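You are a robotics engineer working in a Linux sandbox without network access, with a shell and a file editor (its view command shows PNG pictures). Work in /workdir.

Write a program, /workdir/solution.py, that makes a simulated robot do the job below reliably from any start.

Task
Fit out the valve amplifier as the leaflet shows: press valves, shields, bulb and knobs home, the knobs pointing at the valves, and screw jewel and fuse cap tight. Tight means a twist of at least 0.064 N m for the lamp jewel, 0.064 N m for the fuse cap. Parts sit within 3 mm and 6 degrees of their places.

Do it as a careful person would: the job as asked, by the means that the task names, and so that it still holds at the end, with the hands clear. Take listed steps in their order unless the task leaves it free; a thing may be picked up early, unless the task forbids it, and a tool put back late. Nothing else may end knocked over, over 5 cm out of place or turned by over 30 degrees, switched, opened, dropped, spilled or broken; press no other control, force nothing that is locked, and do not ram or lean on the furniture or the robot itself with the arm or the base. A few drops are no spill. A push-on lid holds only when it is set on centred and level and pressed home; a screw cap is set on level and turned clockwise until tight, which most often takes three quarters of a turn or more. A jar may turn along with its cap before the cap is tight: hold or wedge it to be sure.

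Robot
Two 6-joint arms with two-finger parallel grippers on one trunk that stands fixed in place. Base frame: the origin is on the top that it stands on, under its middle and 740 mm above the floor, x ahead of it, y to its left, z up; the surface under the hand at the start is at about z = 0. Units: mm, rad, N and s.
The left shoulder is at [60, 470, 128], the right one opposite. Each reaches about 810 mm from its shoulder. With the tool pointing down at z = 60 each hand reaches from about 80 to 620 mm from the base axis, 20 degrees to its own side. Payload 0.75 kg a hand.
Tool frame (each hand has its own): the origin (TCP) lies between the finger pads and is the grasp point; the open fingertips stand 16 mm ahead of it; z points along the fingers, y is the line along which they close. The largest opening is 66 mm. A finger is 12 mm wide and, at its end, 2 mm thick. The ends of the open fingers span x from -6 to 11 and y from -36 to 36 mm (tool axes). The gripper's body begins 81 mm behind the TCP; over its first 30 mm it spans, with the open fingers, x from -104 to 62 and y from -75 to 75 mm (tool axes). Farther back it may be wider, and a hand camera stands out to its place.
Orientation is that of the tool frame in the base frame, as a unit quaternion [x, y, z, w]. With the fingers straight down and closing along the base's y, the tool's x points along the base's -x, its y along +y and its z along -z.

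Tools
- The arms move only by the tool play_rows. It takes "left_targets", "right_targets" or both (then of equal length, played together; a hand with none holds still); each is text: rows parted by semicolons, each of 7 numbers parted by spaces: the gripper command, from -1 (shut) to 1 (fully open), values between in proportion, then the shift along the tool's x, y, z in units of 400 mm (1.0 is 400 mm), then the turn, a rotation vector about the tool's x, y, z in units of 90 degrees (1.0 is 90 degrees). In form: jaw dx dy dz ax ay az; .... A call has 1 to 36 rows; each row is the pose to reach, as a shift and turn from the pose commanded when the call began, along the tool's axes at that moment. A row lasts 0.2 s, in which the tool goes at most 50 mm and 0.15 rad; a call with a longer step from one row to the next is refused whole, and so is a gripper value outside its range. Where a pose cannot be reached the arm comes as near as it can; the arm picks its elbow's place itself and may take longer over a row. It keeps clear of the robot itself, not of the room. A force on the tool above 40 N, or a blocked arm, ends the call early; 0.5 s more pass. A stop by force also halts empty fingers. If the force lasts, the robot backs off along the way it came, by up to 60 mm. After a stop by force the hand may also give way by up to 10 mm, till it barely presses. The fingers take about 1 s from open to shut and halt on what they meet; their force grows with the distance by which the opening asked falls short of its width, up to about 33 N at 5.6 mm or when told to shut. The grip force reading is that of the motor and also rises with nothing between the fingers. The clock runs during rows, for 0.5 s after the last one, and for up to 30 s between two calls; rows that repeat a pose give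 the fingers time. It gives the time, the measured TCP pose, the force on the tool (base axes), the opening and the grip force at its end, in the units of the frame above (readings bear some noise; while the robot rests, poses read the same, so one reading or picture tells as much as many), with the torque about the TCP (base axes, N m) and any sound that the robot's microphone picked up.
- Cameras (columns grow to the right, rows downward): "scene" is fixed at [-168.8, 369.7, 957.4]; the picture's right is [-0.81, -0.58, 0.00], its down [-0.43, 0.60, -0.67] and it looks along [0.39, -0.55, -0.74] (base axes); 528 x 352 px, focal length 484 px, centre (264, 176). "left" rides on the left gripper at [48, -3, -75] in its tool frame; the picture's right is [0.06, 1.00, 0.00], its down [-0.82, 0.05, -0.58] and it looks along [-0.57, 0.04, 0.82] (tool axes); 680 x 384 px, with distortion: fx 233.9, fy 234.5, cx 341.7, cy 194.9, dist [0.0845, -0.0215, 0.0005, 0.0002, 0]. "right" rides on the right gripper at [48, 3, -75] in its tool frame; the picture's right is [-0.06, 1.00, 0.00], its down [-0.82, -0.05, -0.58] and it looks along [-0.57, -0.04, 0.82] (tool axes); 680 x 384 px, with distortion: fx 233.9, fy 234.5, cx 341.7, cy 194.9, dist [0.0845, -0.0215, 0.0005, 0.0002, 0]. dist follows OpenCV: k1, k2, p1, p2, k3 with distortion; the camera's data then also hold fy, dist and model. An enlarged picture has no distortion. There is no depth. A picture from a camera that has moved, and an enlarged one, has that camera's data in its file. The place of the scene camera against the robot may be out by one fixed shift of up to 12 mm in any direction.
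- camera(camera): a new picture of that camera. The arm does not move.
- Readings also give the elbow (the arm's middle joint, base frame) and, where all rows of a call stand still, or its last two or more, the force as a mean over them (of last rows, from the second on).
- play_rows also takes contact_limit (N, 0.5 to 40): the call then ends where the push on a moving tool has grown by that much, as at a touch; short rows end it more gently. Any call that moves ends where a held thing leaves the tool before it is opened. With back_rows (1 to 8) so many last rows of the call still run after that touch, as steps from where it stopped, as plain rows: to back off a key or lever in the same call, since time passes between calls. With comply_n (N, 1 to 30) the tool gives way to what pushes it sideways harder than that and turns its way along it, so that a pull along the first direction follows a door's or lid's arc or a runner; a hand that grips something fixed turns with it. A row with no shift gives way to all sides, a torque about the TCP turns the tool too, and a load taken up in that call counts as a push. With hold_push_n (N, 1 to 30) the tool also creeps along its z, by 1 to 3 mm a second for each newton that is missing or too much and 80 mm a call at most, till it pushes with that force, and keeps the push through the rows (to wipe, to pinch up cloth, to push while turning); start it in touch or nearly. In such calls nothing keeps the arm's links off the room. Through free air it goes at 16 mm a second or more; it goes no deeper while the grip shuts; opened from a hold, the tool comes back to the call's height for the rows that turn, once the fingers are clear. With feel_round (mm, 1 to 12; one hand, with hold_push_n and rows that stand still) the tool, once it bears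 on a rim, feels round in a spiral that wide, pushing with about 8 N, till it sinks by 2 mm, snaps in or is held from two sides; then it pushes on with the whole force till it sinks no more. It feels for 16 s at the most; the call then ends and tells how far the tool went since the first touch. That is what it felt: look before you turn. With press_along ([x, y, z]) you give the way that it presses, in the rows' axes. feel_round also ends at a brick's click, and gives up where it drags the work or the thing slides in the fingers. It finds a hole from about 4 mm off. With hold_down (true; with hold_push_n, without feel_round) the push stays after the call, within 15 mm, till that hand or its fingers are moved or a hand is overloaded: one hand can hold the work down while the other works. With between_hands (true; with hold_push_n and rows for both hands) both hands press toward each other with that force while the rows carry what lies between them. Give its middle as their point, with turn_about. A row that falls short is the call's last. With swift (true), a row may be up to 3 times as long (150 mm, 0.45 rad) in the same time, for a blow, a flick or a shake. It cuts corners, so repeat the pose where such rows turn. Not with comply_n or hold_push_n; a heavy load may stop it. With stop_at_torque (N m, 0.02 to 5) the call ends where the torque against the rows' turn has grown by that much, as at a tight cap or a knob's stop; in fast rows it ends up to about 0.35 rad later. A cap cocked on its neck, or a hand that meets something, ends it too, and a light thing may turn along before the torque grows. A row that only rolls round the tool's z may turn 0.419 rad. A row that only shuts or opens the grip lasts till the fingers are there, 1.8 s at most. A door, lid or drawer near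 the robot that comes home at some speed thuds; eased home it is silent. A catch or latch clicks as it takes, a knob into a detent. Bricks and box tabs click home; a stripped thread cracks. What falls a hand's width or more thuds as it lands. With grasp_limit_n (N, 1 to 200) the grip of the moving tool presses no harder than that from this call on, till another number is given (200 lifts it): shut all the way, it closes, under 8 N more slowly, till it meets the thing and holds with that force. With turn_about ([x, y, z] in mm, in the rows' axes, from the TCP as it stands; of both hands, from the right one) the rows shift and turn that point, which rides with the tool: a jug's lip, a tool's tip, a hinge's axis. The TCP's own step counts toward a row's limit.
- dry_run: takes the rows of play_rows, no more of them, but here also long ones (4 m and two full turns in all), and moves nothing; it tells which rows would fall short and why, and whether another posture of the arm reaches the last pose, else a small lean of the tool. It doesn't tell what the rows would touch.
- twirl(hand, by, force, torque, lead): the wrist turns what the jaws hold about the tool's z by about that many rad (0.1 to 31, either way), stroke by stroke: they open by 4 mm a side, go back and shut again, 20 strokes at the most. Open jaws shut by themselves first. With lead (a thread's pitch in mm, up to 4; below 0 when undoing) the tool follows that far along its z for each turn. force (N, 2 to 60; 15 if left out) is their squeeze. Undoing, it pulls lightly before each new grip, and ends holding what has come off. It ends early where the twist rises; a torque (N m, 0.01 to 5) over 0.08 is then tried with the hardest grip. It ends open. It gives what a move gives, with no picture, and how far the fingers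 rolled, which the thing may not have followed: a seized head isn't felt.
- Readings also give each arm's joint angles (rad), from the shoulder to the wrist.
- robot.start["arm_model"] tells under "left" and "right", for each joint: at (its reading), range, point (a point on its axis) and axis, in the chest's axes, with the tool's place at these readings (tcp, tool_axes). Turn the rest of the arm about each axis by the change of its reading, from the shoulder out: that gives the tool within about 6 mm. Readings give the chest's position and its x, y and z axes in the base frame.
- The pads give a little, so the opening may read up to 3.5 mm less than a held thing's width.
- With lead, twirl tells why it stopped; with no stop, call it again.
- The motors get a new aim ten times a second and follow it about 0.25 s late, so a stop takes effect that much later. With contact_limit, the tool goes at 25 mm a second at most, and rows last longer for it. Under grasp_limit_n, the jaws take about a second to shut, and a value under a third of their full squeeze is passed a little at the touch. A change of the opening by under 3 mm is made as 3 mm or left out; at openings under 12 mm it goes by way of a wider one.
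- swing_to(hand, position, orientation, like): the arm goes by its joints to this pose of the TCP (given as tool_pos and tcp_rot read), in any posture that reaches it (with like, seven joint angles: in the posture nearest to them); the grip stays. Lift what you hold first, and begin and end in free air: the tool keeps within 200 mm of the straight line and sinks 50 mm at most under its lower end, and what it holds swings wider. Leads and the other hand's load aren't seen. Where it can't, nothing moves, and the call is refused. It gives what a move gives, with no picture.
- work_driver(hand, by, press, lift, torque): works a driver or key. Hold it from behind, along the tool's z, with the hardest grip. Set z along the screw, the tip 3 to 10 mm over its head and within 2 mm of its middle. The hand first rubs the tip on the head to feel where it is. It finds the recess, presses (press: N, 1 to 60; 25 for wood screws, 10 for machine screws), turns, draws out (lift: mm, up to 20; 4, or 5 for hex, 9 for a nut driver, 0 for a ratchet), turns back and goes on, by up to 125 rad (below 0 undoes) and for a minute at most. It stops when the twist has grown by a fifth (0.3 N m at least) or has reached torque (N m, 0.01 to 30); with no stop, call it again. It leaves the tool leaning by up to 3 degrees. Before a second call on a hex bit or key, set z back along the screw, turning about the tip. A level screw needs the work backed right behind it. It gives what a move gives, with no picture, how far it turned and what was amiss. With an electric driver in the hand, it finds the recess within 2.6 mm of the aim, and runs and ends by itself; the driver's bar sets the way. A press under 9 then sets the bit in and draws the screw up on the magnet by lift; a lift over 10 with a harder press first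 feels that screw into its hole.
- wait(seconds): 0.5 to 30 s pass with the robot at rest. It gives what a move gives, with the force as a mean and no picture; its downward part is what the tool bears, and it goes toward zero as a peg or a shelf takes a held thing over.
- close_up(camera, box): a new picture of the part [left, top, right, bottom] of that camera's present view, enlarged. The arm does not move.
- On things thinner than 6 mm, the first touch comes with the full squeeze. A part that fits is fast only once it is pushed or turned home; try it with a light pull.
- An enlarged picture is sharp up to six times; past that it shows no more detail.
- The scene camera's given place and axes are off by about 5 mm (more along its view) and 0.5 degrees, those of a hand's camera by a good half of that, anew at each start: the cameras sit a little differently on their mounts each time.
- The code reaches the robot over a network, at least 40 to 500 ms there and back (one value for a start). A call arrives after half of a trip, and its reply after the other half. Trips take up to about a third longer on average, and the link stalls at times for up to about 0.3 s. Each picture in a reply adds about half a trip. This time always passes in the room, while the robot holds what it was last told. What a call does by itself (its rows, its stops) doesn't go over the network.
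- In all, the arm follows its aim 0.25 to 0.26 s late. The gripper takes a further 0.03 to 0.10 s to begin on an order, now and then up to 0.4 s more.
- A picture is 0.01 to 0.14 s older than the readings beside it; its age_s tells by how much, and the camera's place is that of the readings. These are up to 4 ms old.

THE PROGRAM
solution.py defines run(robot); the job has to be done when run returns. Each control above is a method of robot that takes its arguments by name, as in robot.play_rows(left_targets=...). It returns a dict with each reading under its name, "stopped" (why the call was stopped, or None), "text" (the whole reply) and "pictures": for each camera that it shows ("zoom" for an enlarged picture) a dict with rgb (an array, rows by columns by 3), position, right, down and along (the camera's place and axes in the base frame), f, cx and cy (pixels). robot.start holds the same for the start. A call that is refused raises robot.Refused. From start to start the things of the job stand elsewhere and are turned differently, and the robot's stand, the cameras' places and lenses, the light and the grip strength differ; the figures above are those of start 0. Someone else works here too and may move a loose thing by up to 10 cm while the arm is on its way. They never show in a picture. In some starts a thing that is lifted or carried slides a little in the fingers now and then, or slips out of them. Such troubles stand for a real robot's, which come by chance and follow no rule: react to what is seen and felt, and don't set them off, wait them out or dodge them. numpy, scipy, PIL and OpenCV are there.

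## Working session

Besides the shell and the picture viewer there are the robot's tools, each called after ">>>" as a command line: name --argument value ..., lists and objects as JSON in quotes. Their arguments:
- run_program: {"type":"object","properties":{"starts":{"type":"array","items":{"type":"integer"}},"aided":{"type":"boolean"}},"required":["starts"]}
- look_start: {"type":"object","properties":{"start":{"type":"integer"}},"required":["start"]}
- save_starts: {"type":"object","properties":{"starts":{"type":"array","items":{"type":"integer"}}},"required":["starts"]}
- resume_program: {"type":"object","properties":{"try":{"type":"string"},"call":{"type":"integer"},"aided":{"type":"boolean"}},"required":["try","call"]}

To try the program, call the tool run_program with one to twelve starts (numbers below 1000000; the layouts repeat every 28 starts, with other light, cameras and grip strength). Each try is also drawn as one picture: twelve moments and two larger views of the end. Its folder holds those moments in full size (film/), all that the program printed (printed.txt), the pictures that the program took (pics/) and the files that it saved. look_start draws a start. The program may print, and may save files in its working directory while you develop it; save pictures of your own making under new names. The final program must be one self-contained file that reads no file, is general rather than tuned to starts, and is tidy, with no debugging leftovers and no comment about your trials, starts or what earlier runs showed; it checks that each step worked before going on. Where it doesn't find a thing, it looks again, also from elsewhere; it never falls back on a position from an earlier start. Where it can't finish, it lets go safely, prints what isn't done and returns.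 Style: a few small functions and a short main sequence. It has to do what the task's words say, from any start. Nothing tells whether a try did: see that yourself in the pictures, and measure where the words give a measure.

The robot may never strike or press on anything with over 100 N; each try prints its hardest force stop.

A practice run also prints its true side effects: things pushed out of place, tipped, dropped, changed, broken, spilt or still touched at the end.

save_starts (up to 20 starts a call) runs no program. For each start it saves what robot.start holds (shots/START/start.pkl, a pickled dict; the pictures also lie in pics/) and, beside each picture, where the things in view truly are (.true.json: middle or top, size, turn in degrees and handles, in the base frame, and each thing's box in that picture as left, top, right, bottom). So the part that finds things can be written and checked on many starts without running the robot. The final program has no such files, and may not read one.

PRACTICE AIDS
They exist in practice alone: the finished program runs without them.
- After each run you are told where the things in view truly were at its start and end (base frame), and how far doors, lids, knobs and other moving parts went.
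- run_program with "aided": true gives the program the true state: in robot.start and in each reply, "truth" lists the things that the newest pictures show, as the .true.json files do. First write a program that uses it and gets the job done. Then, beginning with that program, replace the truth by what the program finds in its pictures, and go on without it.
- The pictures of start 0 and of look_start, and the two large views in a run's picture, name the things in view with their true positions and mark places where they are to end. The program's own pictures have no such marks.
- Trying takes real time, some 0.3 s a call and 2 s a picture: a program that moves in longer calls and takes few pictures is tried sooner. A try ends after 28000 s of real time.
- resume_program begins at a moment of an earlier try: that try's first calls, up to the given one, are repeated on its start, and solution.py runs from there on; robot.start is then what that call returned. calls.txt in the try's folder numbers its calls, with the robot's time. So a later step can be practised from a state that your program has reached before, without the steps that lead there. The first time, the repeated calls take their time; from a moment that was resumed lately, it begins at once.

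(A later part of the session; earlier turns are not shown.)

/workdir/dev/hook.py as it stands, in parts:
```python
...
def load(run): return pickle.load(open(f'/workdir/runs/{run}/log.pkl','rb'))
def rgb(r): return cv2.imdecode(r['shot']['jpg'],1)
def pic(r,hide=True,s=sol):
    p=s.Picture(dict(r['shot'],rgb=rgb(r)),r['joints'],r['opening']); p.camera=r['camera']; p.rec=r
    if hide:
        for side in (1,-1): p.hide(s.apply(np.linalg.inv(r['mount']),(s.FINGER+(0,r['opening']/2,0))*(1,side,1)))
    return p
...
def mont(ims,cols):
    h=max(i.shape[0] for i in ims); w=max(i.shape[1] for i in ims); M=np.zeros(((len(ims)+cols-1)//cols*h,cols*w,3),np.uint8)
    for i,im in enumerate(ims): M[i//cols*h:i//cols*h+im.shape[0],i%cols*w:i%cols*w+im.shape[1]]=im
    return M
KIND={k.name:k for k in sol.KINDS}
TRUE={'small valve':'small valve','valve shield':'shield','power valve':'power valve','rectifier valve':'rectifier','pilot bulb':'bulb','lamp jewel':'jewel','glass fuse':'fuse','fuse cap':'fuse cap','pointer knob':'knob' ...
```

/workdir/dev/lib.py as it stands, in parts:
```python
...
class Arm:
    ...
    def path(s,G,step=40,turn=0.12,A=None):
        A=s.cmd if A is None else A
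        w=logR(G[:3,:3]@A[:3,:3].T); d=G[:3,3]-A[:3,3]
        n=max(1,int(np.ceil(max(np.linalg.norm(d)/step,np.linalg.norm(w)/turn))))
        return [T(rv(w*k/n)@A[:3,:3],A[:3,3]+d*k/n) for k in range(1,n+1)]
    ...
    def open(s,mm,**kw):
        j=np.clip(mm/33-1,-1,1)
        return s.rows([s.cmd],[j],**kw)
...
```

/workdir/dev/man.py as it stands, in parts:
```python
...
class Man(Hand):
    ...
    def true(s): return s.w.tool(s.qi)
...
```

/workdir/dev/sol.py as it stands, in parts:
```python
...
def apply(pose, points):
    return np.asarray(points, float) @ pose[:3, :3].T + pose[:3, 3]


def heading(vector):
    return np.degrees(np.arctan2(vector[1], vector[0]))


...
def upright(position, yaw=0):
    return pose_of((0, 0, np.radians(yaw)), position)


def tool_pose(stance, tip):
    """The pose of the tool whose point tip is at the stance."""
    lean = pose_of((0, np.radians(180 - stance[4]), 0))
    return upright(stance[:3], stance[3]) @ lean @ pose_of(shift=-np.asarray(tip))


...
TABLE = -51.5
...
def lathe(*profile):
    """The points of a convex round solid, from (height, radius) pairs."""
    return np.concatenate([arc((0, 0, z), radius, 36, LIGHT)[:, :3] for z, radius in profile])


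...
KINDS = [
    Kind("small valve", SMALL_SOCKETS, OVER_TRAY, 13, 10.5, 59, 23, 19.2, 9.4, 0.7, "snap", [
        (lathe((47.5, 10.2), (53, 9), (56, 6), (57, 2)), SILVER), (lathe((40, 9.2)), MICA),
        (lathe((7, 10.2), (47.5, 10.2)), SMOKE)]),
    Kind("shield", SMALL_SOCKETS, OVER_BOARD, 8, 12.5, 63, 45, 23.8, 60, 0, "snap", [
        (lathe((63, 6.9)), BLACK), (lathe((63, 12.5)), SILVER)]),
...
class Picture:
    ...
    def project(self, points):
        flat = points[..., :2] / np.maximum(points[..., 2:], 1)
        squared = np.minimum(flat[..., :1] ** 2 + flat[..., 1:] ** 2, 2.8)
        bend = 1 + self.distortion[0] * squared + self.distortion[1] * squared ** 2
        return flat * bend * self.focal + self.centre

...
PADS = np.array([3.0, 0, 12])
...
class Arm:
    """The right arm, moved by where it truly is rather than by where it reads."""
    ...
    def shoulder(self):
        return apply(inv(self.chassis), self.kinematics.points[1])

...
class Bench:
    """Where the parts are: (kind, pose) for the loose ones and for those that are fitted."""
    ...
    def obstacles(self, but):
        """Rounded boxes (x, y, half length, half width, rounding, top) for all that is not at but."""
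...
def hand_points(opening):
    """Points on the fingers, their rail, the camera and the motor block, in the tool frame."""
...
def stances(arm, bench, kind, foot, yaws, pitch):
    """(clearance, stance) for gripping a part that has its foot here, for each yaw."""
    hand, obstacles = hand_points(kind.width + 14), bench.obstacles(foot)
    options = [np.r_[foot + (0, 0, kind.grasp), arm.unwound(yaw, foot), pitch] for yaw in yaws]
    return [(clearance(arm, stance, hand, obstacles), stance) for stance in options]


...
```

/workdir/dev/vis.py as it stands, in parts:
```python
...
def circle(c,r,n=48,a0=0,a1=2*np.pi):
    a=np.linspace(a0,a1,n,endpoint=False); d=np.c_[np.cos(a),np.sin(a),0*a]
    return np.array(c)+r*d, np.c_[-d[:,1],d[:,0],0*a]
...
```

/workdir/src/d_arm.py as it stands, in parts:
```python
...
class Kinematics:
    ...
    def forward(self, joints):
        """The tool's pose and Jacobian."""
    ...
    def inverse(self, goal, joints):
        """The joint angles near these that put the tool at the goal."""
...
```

View /workdir/view/a.png

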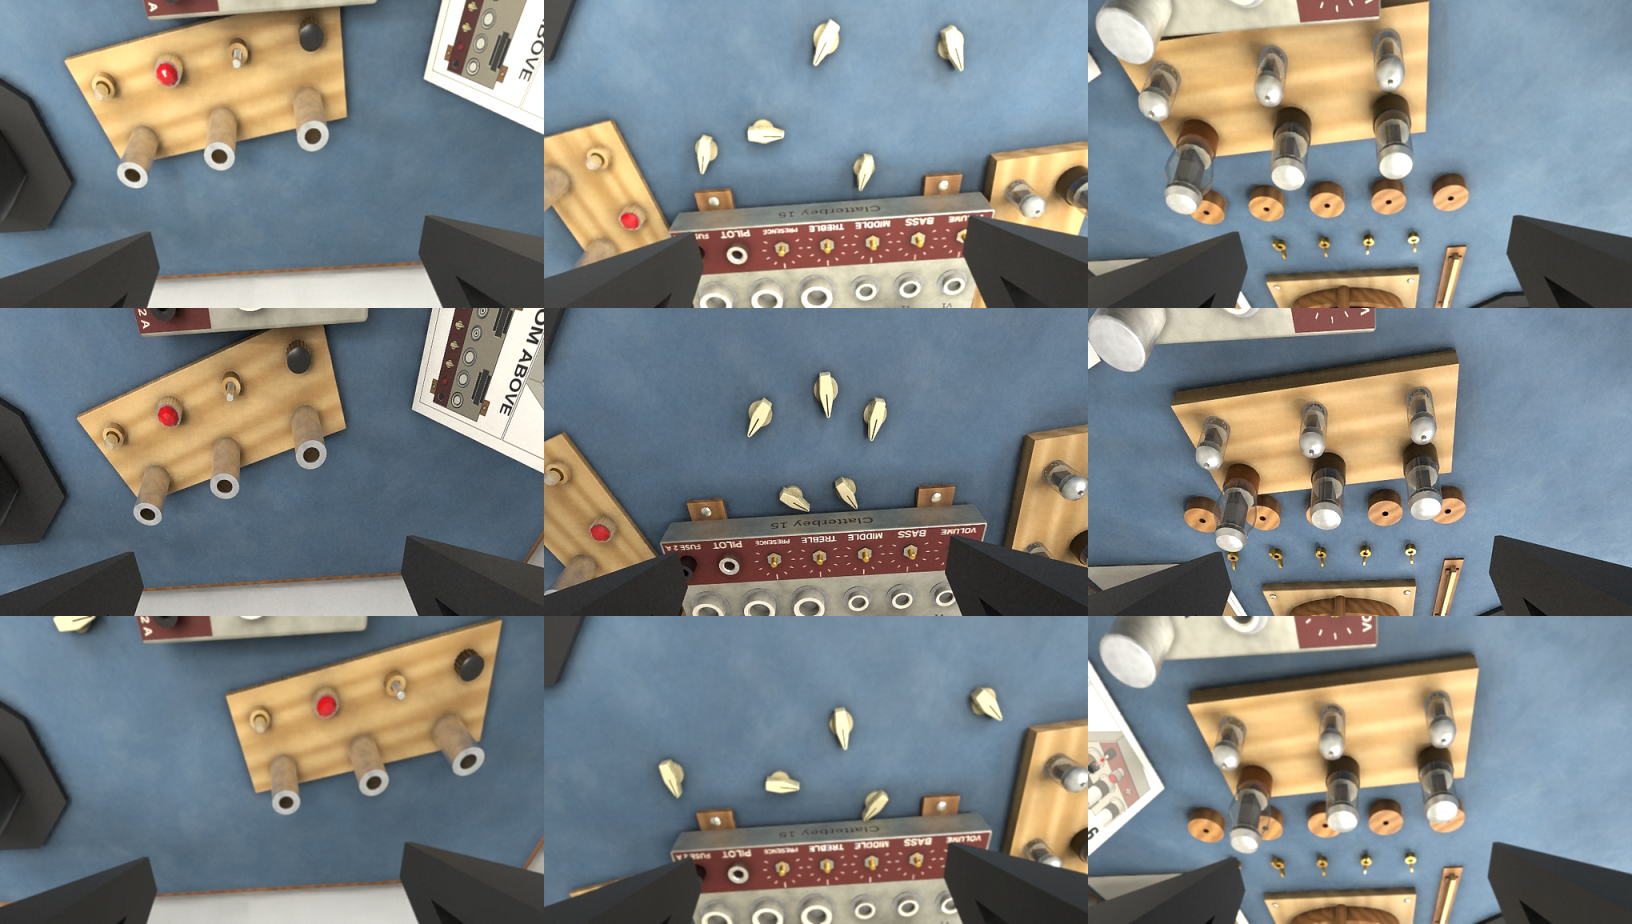

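View /workdir/view/b.png

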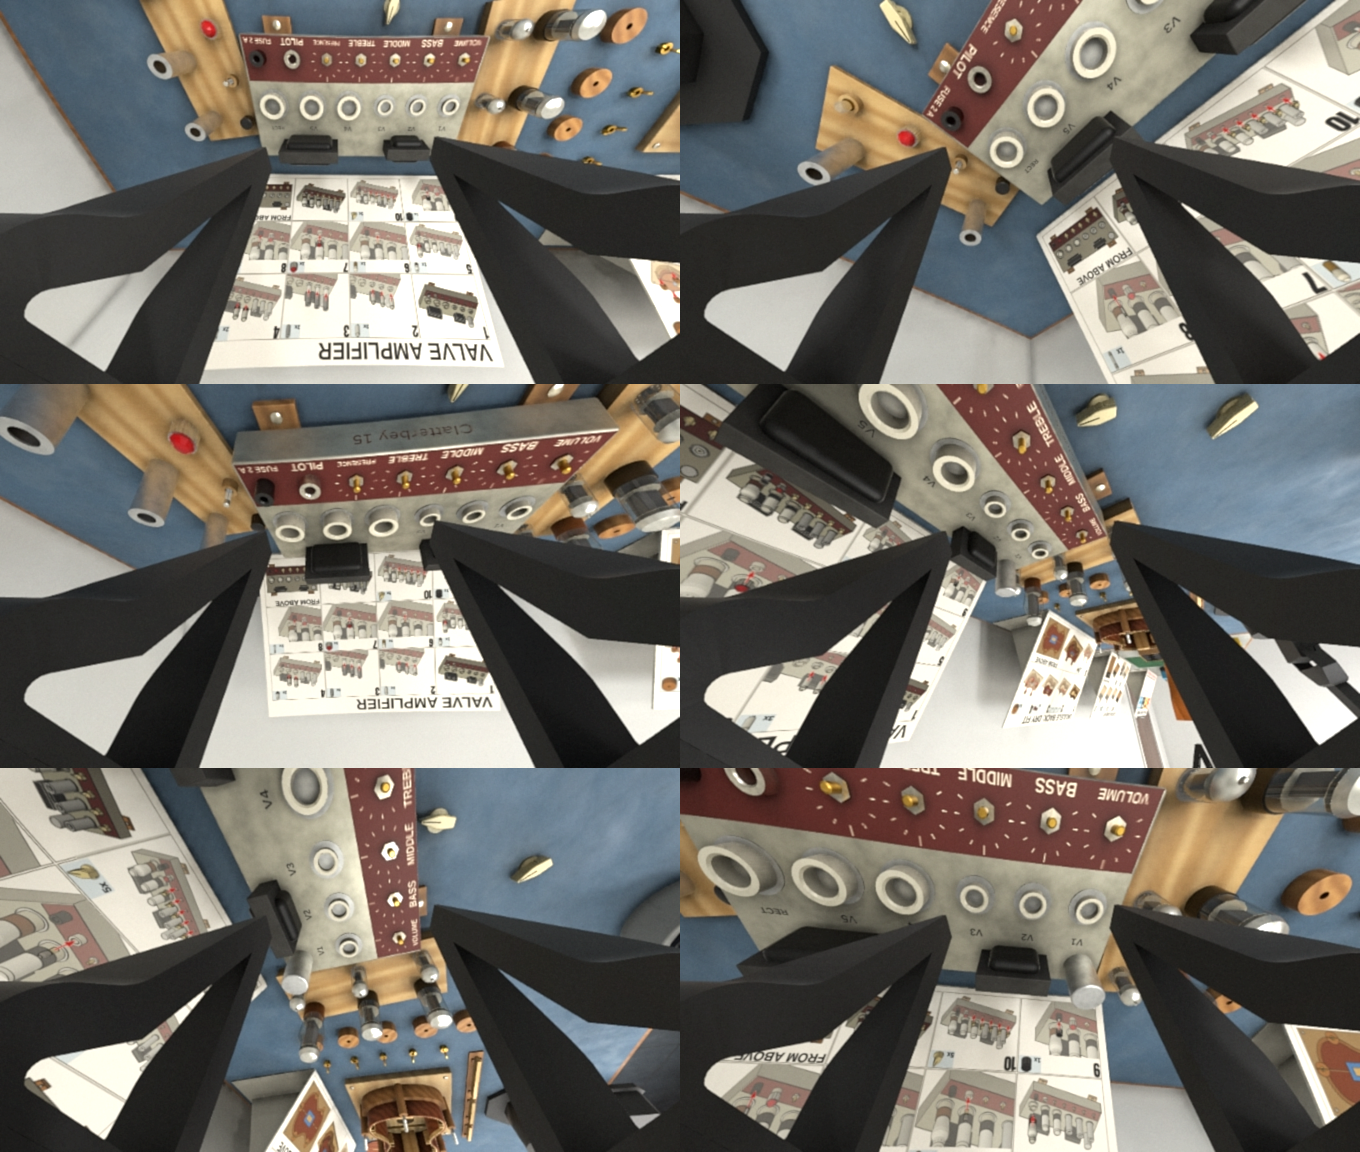

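```bash
cd /workdir; cat > dev/t_plan2.py <<'E'
from hook import *
from sol import *
import json,glob
class R: pass
def setup(s):
    st=pickle.load(open(f'/workdir/shots/{s}/start.pkl','rb')); r=R(); r.start=st; a=Arm(r); a.chassis=upright((378,-210,51.5))
    Tt={}
    for f in glob.glob(f'/workdir/shots/{s}/pics/*.true.json'):
        for t in json.load(open(f))['things']:
            if t['name'] in TRUE: Tt[tuple(t['centre'])]=t
    for d in glob.glob(f'/workdir/runs/024_start{s}'):
        for rr in load(os.path.basename(d)):
            for t in rr['truth'] or []:
                if t['name'] in TRUE: Tt[tuple(t['centre'])]=t
    b=Bench()
    for t in Tt.values():
        k=KIND[TRUE[t['name']]]; P=inv(a.chassis)@upright(t['centre'],t['yaw']+90); P[2,3]=TABLE+k.foot; b.loose.append((k,P))
    return a,b
def terms(arm, stance, hand, obstacles):
    tool = tool_pose(stance, PADS)
    points = apply(tool, hand)[:, None]
    beside = norm(np.maximum(np.abs(points[..., :2] - obstacles[:, :2]) - obstacles[:, 2:4], 0), axis=2) - obstacles[:, 4]
    over = points[..., 2] - obstacles[:, 5]
    g = np.where(over > 0, np.hypot(np.maximum(beside, 0), over), beside)
    i,j=np.unravel_index(g.argmin(),g.shape)
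    wrist = apply(tool, (0, 0, -200)) - arm.shoulder()
    return 'gap %.0f hand %s obs %s | reach %.0f lifted %.0f rad %.0f'%(g.min(),hand[i].round(),obstacles[j].round(),norm(wrist),norm(wrist+(0,0,110)),norm(wrist[:2]))
if __name__=='__main__':
  for s in (1,6,10,17):
    a,b=setup(s); k=KINDS[0]
    x=max([x for x in b.loose if x[0] is k],key=lambda x:norm(x[1][:3,3]-a.shoulder())); print(s,x[1][:3,3],a.shoulder())
    for p in (0,10,20,30,40):
        o=stances(a,b,k,x[1][:3,3],range(0,360,10),p); g,u=max(o,key=lambda o:o[0])
        print('  ',p,u[3].round(),terms(a,u,hand_points(k.width+14),b.obstacles(x[1][:3,3])))
  for s in (0,3,7,12,13,14):
    a,b=setup(s); k=KINDS[-1]
    b.fitted=[(q,upright((*p,q.home))) for q in KINDS[:-1] for p in q.places]; b.loose=[x for x in b.loose if x[0] is k]
    x=max(b.loose,key=lambda x:x[1][0,3]); print(s,x[1][:3,3],heading(x[1][:3,0]))
    for p in (20,30,40):
        g,u=stances(a,b,k,x[1][:3,3],[heading(x[1][:3,0])],p)[0]
        print('  ',p,u[3].round(),terms(a,u,hand_points(k.width+14),b.obstacles(x[1][:3,3])))
E
cd dev; python t_plan2.py
```

```text
1 [ 85.  193.  -38.5] [-317.81 -260.08   76.4 ]
   0 -130.0 gap -4 hand [ 29. -43. -48.] obs [ 81. 247.   0.   0.  18.  56.] | reach 615 lifted 646 rad 603
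   10 50.0 gap -0 hand [-29.  43. -48.] obs [ 81. 247.   0.   0.  18.  56.] | reach 584 lifted 616 rad 572
   20 40.0 gap -2 hand [ 42. -18. -73.] obs [ 57.   0.  24. 148.   2.  55.] | reach 548 lifted 580 rad 537
   30 20.0 gap -2 hand [ 22. -80. -73.] obs [ 57.   0.  24. 148.   2.  55.] | reach 526 lifted 556 rad 518
   40 30.0 gap -2 hand [  0. -80. -73.] obs [ 57.   0.  24. 148.   2.  55.] | reach 486 lifted 514 rad 481
6 [ 78.  188.  -38.5] [-317.81 -259.88   76.6 ]
   0 -130.0 gap -2 hand [-29.  30. -48.] obs [ 57.   0.  24. 148.   2.  55.] | reach 607 lifted 638 rad 595
   10 50.0 gap -2 hand [ 26. -29. -40.] obs [ 57.   0.  24. 148.   2.  55.] | reach 576 lifted 608 rad 564
   20 30.0 gap -2 hand [ 11. -35. -24.] obs [ 57.   0.  24. 148.   2.  55.] | reach 543 lifted 575 rad 532
   30 10.0 gap -2 hand [ 22. -80. -73.] obs [ 57.   0.  24. 148.   2.  55.] | reach 529 lifted 559 rad 521
   40 30.0 gap -2 hand [  0. -80. -73.] obs [ 57.   0.  24. 148.   2.  55.] | reach 478 lifted 507 rad 473
10 [ 41.  189.  -38.5] [-318.  -259.9   76.5]
   0 230.0 gap -2 hand [-22.  39. -32.] obs [ 57.   0.  24. 148.   2.  55.] | reach 584 lifted 616 rad 572
   10 90.0 gap 1 hand [ 28. -17. -64.] obs [ 57.   0.  24. 148.   2.  55.] | reach 561 lifted 594 rad 549
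   20 20.0 gap -2 hand [  0. -42. -40.] obs [ 57.   0.  24. 148.   2.  55.] | reach 528 lifted 561 rad 517
   30 10.0 gap -2 hand [-26. -42. -40.] obs [ 57.   0.  24. 148.   2.  55.] | reach 510 lifted 541 rad 502
   40 -10.0 gap -2 hand [ 53.   0. -73.] obs [-42. 206.   0.   0.  10.  20.] | reach 529 lifted 555 rad 524
17 [ 83.  226.  -38.5] [-317.71 -260.18   76.4 ]
   0 230.0 gap -2 hand [ 29. -30. -48.] obs [ 83. 280.   0.   0.  18.  56.] | reach 638 lifted 668 rad 627
   10 50.0 gap 2 hand [-29.  30. -48.] obs [ 83. 280.   0.   0.  18.  56.] | reach 608 lifted 638 rad 596
   20 50.0 gap -2 hand [ 64. -18. -73.] obs [ 57.   0.  24. 148.   2.  55.] | reach 571 lifted 601 rad 560
   30 20.0 gap -2 hand [ 22. -80. -73.] obs [ 57.   0.  24. 148.   2.  55.] | reach 551 lifted 580 rad 543
   40 30.0 gap -2 hand [  0. -80. -73.] obs [ 57.   0.  24. 148.   2.  55.] | reach 512 lifted 539 rad 507
0 [-99.   28.  -51.5] -64.0
   20 -64.0 gap -2 hand [-8. 20.  0.] obs [  0.   0.  80. 153.   2.   0.] | reach 406 lifted 442 rad 398
   30 -64.0 gap -2 hand [-8. 20.  0.] obs [  0.   0.  80. 153.   2.   0.] | reach 424 lifted 455 rad 419
   40 -64.0 gap -2 hand [-12.  24.  -8.] obs [  0.   0.  80. 153.   2.   0.] | reach 441 lifted 466 rad 439
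3 [-94.  -25.  -51.5] 56.0
   20 56.0 gap -2 hand [ -2. -14.  16.] obs [  0.   0.  80. 153.   2.   0.] | reach 269 lifted 320 rad 256
   30 56.0 gap -2 hand [ -2. -14.  16.] obs [  0.   0.  80. 153.   2.   0.] | reach 233 lifted 285 rad 223
   40 56.0 gap -2 hand [ -2. -14.  16.] obs [  0.   0.  80. 153.   2.   0.] | reach 199 lifted 249 rad 194
7 [-94.   47.  -51.5] -41.0
   20 -41.0 gap -2 hand [-5. 14.  8.] obs [  0.   0.  80. 153.   2.   0.] | reach 401 lifted 437 rad 392
   30 -41.0 gap -2 hand [-5. 17.  8.] obs [  0.   0.  80. 153.   2.   0.] | reach 408 lifted 440 rad 402
   40 -41.0 gap -2 hand [-8. 20.  0.] obs [  0.   0.  80. 153.   2.   0.] | reach 416 lifted 442 rad 413
12 [-91.   44.  -51.5] -51.0
   20 -51.0 gap -2 hand [-2. 12. 16.] obs [  0.   0.  80. 153.   2.   0.] | reach 411 lifted 446 rad 402
   30 -51.0 gap -2 hand [-2. 12. 16.] obs [  0.   0.  80. 153.   2.   0.] | reach 422 lifted 453 rad 417
   40 -51.0 gap -2 hand [-2. 12. 16.] obs [  0.   0.  80. 153.   2.   0.] | reach 435 lifted 460 rad 432
13 [-99.    4.  -51.5] 57.00000000000001
   20 57.0 gap -2 hand [ -8. -20.   0.] obs [  0.   0.  80. 153.   2.   0.] | reach 286 lifted 335 rad 274
   30 57.0 gap -2 hand [ 22. -80. -73.] obs [-56. -91.   0.   0.  10.  34.] | reach 250 lifted 299 rad 240
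   40 57.0 gap -2 hand [-12. -24.  -8.] obs [  0.   0.  80. 153.   2.   0.] | reach 216 lifted 262 rad 210
14 [-91.    3.  -51.5] -52.0
   20 -52.0 gap -2 hand [-2. 12. 16.] obs [  0.   0.  80. 153.   2.   0.] | reach 377 lifted 415 rad 367
   30 -52.0 gap -2 hand [-2. 12. 16.] obs [  0.   0.  80. 153.   2.   0.] | reach 387 lifted 421 rad 381
   40 -52.0 gap -2 hand [-2. 12. 16.] obs [  0.   0.  80. 153.   2.   0.] | reach 399 lifted 426 rad 396
```

```bash
cd /workdir; cat > dev/t_box.py <<'E'
from hook import *
from sol import *
def box(x0,x1,y0,y1,z0,z1):
    P=[]
    c=[(x0,y0),(x1,y0),(x1,y1),(x0,y1)]
    for k in range(4):
        for z in (z0,z1): P.append(np.linspace((*c[k-1],z),(*c[k],z),25))
        P.append(np.linspace((*c[k],z0),(*c[k],z1),12))
    return np.concatenate(P)
pts=np.concatenate([box(48,68,-110,-40,0,45),box(48,68,30,86,0,36),lathe((0,14),(50,14))+(56,126,0),box(-80,80,-153,153,-51.5,0)])
ims=[]
L=load('024_start1')
for r,b in ((L[3],(230,20,500,200)),(L[5],(220,50,490,230)),(L[6],(20,0,380,240)),(L[8],(200,140,470,320))):
    p=pic(r); k=800/(b[2]-b[0]); im=np.clip(rgb(r)[b[1]:b[3],b[0]:b[2],::-1]*1.5,0,255).astype(np.uint8); im=cv2.resize(im,None,fx=k,fy=k,interpolation=cv2.INTER_CUBIC)
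    for u,v in (p.project(apply(inv(p.camera),pts))+.5-b[:2])*k-.5: cv2.circle(im,(int(u),int(v)),1,(0,255,0),-1)
    ims.append(im)
cv2.imwrite('/workdir/view/a.png',mont(ims,2))
E
cd dev; python t_box.py
```

```text
(no output)
```

View /workdir/view/a.png

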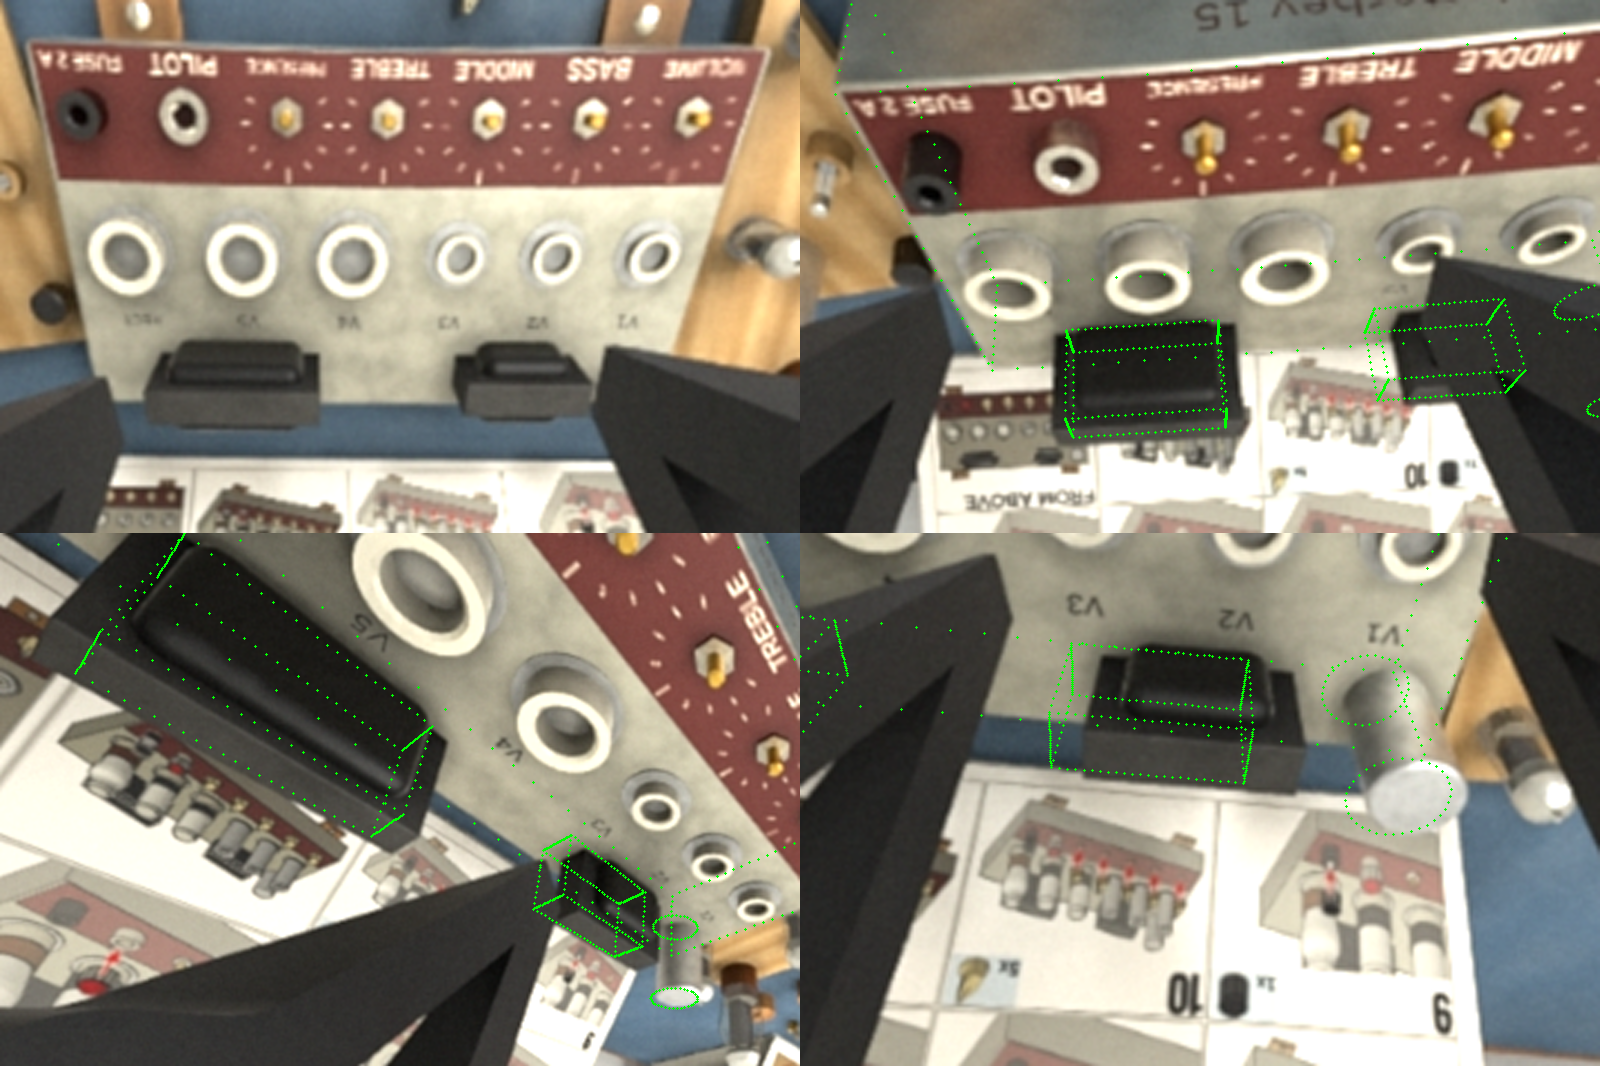

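```bash
cd /workdir; cat dev/man.py; cat dev/t_find.py; tail -60 runs/022_start0/printed.txt | cut -c1-220
```

```text
from cal import *
def up(h,G): return T(None,[0,0,h])@G
def pt(G,x): return G[:3,:3]@np.array(x,float)+G[:3,3]
K=np.array([70,270,270,55,120,20.])
def between(A,G,step,turn=.1):
    w=logR(G[:3,:3]@A[:3,:3].T); d=G[:3,3]-A[:3,3]
    n=max(1,int(np.ceil(max(np.linalg.norm(d)/step,np.linalg.norm(w)/turn))))
    return [T(rv(w*k/n)@A[:3,:3],A[:3,3]+d*k/n) for k in range(1,n+1)]
class Man(Hand):
    w=None; goal=None; way=np.zeros(6); trim=np.zeros(3); push=0
    def true(s): return s.w.tool(s.qi)
    def move(s,G,step=25,push=0,tip=(0,0,0),hold=0,**kw):
        if s.goal is None: s.goal=s.true()
        q=s.w.joints(s.goal,s.qi)[0]; rows=[]; P=between(s.goal,G,step)
        n=max(len(P),int(abs(push-s.push)/5))
        if n>len(P): P=[P[min(len(P)-1,i*len(P)//n)] for i in range(n)]
        for i,A in enumerate(P):
            qn,e=s.w.joints(A,q)
            if e>1: print('UNREACHABLE',A[:3,3],e)
            s.way=np.clip(s.way+(qn-q)/.001,-1,1); q=qn
            M,J=s.kin.fk(q,True); r=-J[2,1]
            lo=np.array([-1,2.5,0,-1.5,-3,-2])*1e-3; hi=np.array([1,.088*r-8.6,18,1.5,3,2])*1e-3
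            lag=(lo+hi)/2+s.way*(lo-hi)/2
            f=s.push+(push-s.push)*(i+1)/len(P)
            Jz=(J[2]+np.cross(J[3:].T,M[:3,:3]@np.array(tip,float))[:,2])/1000
            rows.append(T(None,s.trim)@s.kin.fk(q-lag-Jz*f/K))
        rows=[B for A,C in zip([s.cmd]+rows,rows) for B in between(A,C,46,.14)]
        rows+=[rows[-1]]*hold; s.goal=G; s.push=push
        for i in range(0,len(rows),36):
            r=s.rows(rows[i:i+36],**kw)
            if r['stopped']: s.goal=None; s.push=0; s.trim=np.zeros(3); break
        return r
    def travel(s,G,z=200):
        A=s.true() if s.goal is None else s.goal
        if A[2,3]<z-10: s.move(up(z-A[2,3],A))
        s.trim=np.zeros(3); s.move(up(max(0,z-G[2,3]),G))
    def lower(s,G,heights,tip=(0,0,0),step=12):
        for h in heights:
            A=up(h,G); s.move(A,step); e=pt(A,tip)-pt(s.true(),tip); s.trim=s.trim+e*[.7,.7,.5]
        return e
    def tell(s,tag,tip=(0,0,0),frame=None):
        P=s.true() if frame is None else inv(frame)@s.true()
        print(tag,pt(P,tip).round(1),'F',s.force.round(),'o',s.opening,s.last['stopped'] or '',*[l for l in s.last['text'].split('\n') if not l.startswith(('left','right_','chest','time_s','right joints','stops so'))])
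    def scene(s,X,half=40,tag=''):
        p=s.sp; uv=proj(p,campose(p),np.array(X,float))[0]
        return s.pic([uv[0]-half*1.5,uv[1]-half,uv[0]+half*1.5,uv[1]+half],tag,'scene')
    def observer(s):
        G=T(tool_R(-80,58),[300,190,175])
        s.r.swing_to(hand='left',position=list(G[:3,3]),orientation=list(Rot.from_matrix(G[:3,:3]).as_quat()))
        p=s.pic(cam='left'); s.log.pop(); p.pop('rgb'); s.lp=p; s.lfix=np.zeros(2)
    def side(s,X,tag='',half=57):
        p=s.lp; uv=proj(p,campose(p),np.array(X,float))[0]+s.lfix
        p=s.pic([uv[0]-half,uv[1]-half*.565,uv[0]+half,uv[1]+half*.565],tag,'left'); p['rgb']=p['rgb'][::-1,::-1]
KEEP=('w','cmd','jaw','sp','lp','lfix','goal','way','trim','push','extra')
def resume(robot,name):
    d=pickle.load(open(name,'rb')); a=Man.__new__(Man); a.r=robot; a.side_=None
    a.__dict__.update(d); a.kin=a.w.kin; a.log=[]; a.__dict__['side']='right'; a.take(robot.start); return a
def checkpoint(a,name):
    a.goto(a.cmd,hold=0); pickle.dump({k:getattr(a,k,None) for k in KEEP},open(name,'wb')); print('checkpoint',name,a.time)
Man.view=Man.side; del Man.side
from hook import *
from sol import *
import glob
runs=sys.argv[1:] or [os.path.basename(d) for d in sorted(glob.glob('/workdir/runs/024_*'))]
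ims=[]; GT=pickle.load(open('gt.pkl','rb'))
for run in runs:
    L=[r for r in load(run) if r['tag']=='lookout']; out=run
    for r,l in zip(L,(OVER_BOARD,OVER_KNOBS,OVER_TRAY)):
        p=pic(r); items=[]
        for k in KINDS:
            if k.lookout!=l: continue
            t=time.time(); F=sightings(p,k,k.foot); t=time.time()-t
            n=len(k.places); out+=' | %s %s/%.2f'%(k.name[:6],' '.join('%.2f'%f[0]+('' if min([norm(P[:2,3]-f[1][:2,3]) for nm,P in GT[run] if nm==k.name])<3 else '!') for f in F[:n]),F[n][0] if len(F)>n else 0)
            items+=[(k,f[1],'%s %.2f'%(k.name[:6],f[0])) for f in F[:n]]
        ims.append(draw(p,items,mask=False))
    print(out,round(t,1),flush=True)
for i in range(0,len(ims),12): cv2.imwrite(f'/workdir/view/f{i//12}.png',mont(ims[i:i+12],3))
skip knob 65
```

```bash
cd /workdir/dev; cat > t_reach.py <<'E'
from t_plan2 import *
a,b=setup(0); K=a.kinematics
print(K.points.round(),K.axes.round(2),K.limits,K.tool[:3,3],sep='\n')
sh=a.shoulder()
for z in (-20,150):
  for p in (0,20,40):
    out=f'z{z} p{p}'
    for dy in (-90,-45,0,45,90):
        q=a.joints; last=None
        for r in range(350,800,3):
            st=np.r_[sh[:2]+r*np.array([np.cos(.8),np.sin(.8)]),z,np.degrees(.8)+dy,p]; T=tool_pose(st,PADS); G=a.chassis@T
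            if last is None:
                for _ in range(3): q=K.inverse(G,q)
            q=K.inverse(G,q)
            if norm(K.forward(q)[0][:3,3]-G[:3,3])>.2: break
            last=(r,norm(apply(T,(0,0,-200))-sh),q[2])
        out+=' | %d %.0f %.2f'%last if last else ' | -'
    print(out)
E
python t_reach.py
```

```text
[[  60. -470.   80.]
 [  60. -470.  128.]
 [  22. -472.  432.]
 [ 209. -464.  503.]
 [ 302. -460.  539.]
 [ 301. -460.  434.]]
[[ 0.    0.    1.  ]
 [-0.04  1.    0.  ]
 [-0.04  1.    0.  ]
 [ 0.93  0.04  0.36]
 [-0.04  1.   -0.  ]
 [-0.01 -0.   -1.  ]]
[[-3.05  3.05]
 [-1.82  1.22]
 [ 0.03  3.11]
 [-3.05  3.05]
 [-1.83  2.2 ]
 [-3.05  3.05]]
[ 299.78 -460.08  339.2 ]
z-20 p0 | 593 604 0.35 | 593 606 0.20 | 590 604 0.35 | 590 603 0.38 | 593 604 0.35
z-20 p20 | 593 606 0.20 | 644 606 0.23 | 665 604 0.34 | 644 606 0.22 | 593 606 0.20
z-20 p40 | 584 603 0.39 | 686 603 0.40 | 734 604 0.35 | 686 603 0.40 | 584 603 0.39
z150 p0 | 533 605 0.33 | 530 604 0.36 | 530 605 0.33 | 530 604 0.36 | 533 605 0.32
z150 p20 | 536 606 0.23 | 587 605 0.28 | 608 604 0.36 | 587 605 0.27 | 536 606 0.22
z150 p40 | 539 604 0.35 | 644 606 0.20 | 689 604 0.35 | 644 606 0.20 | 539 604 0.35
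```

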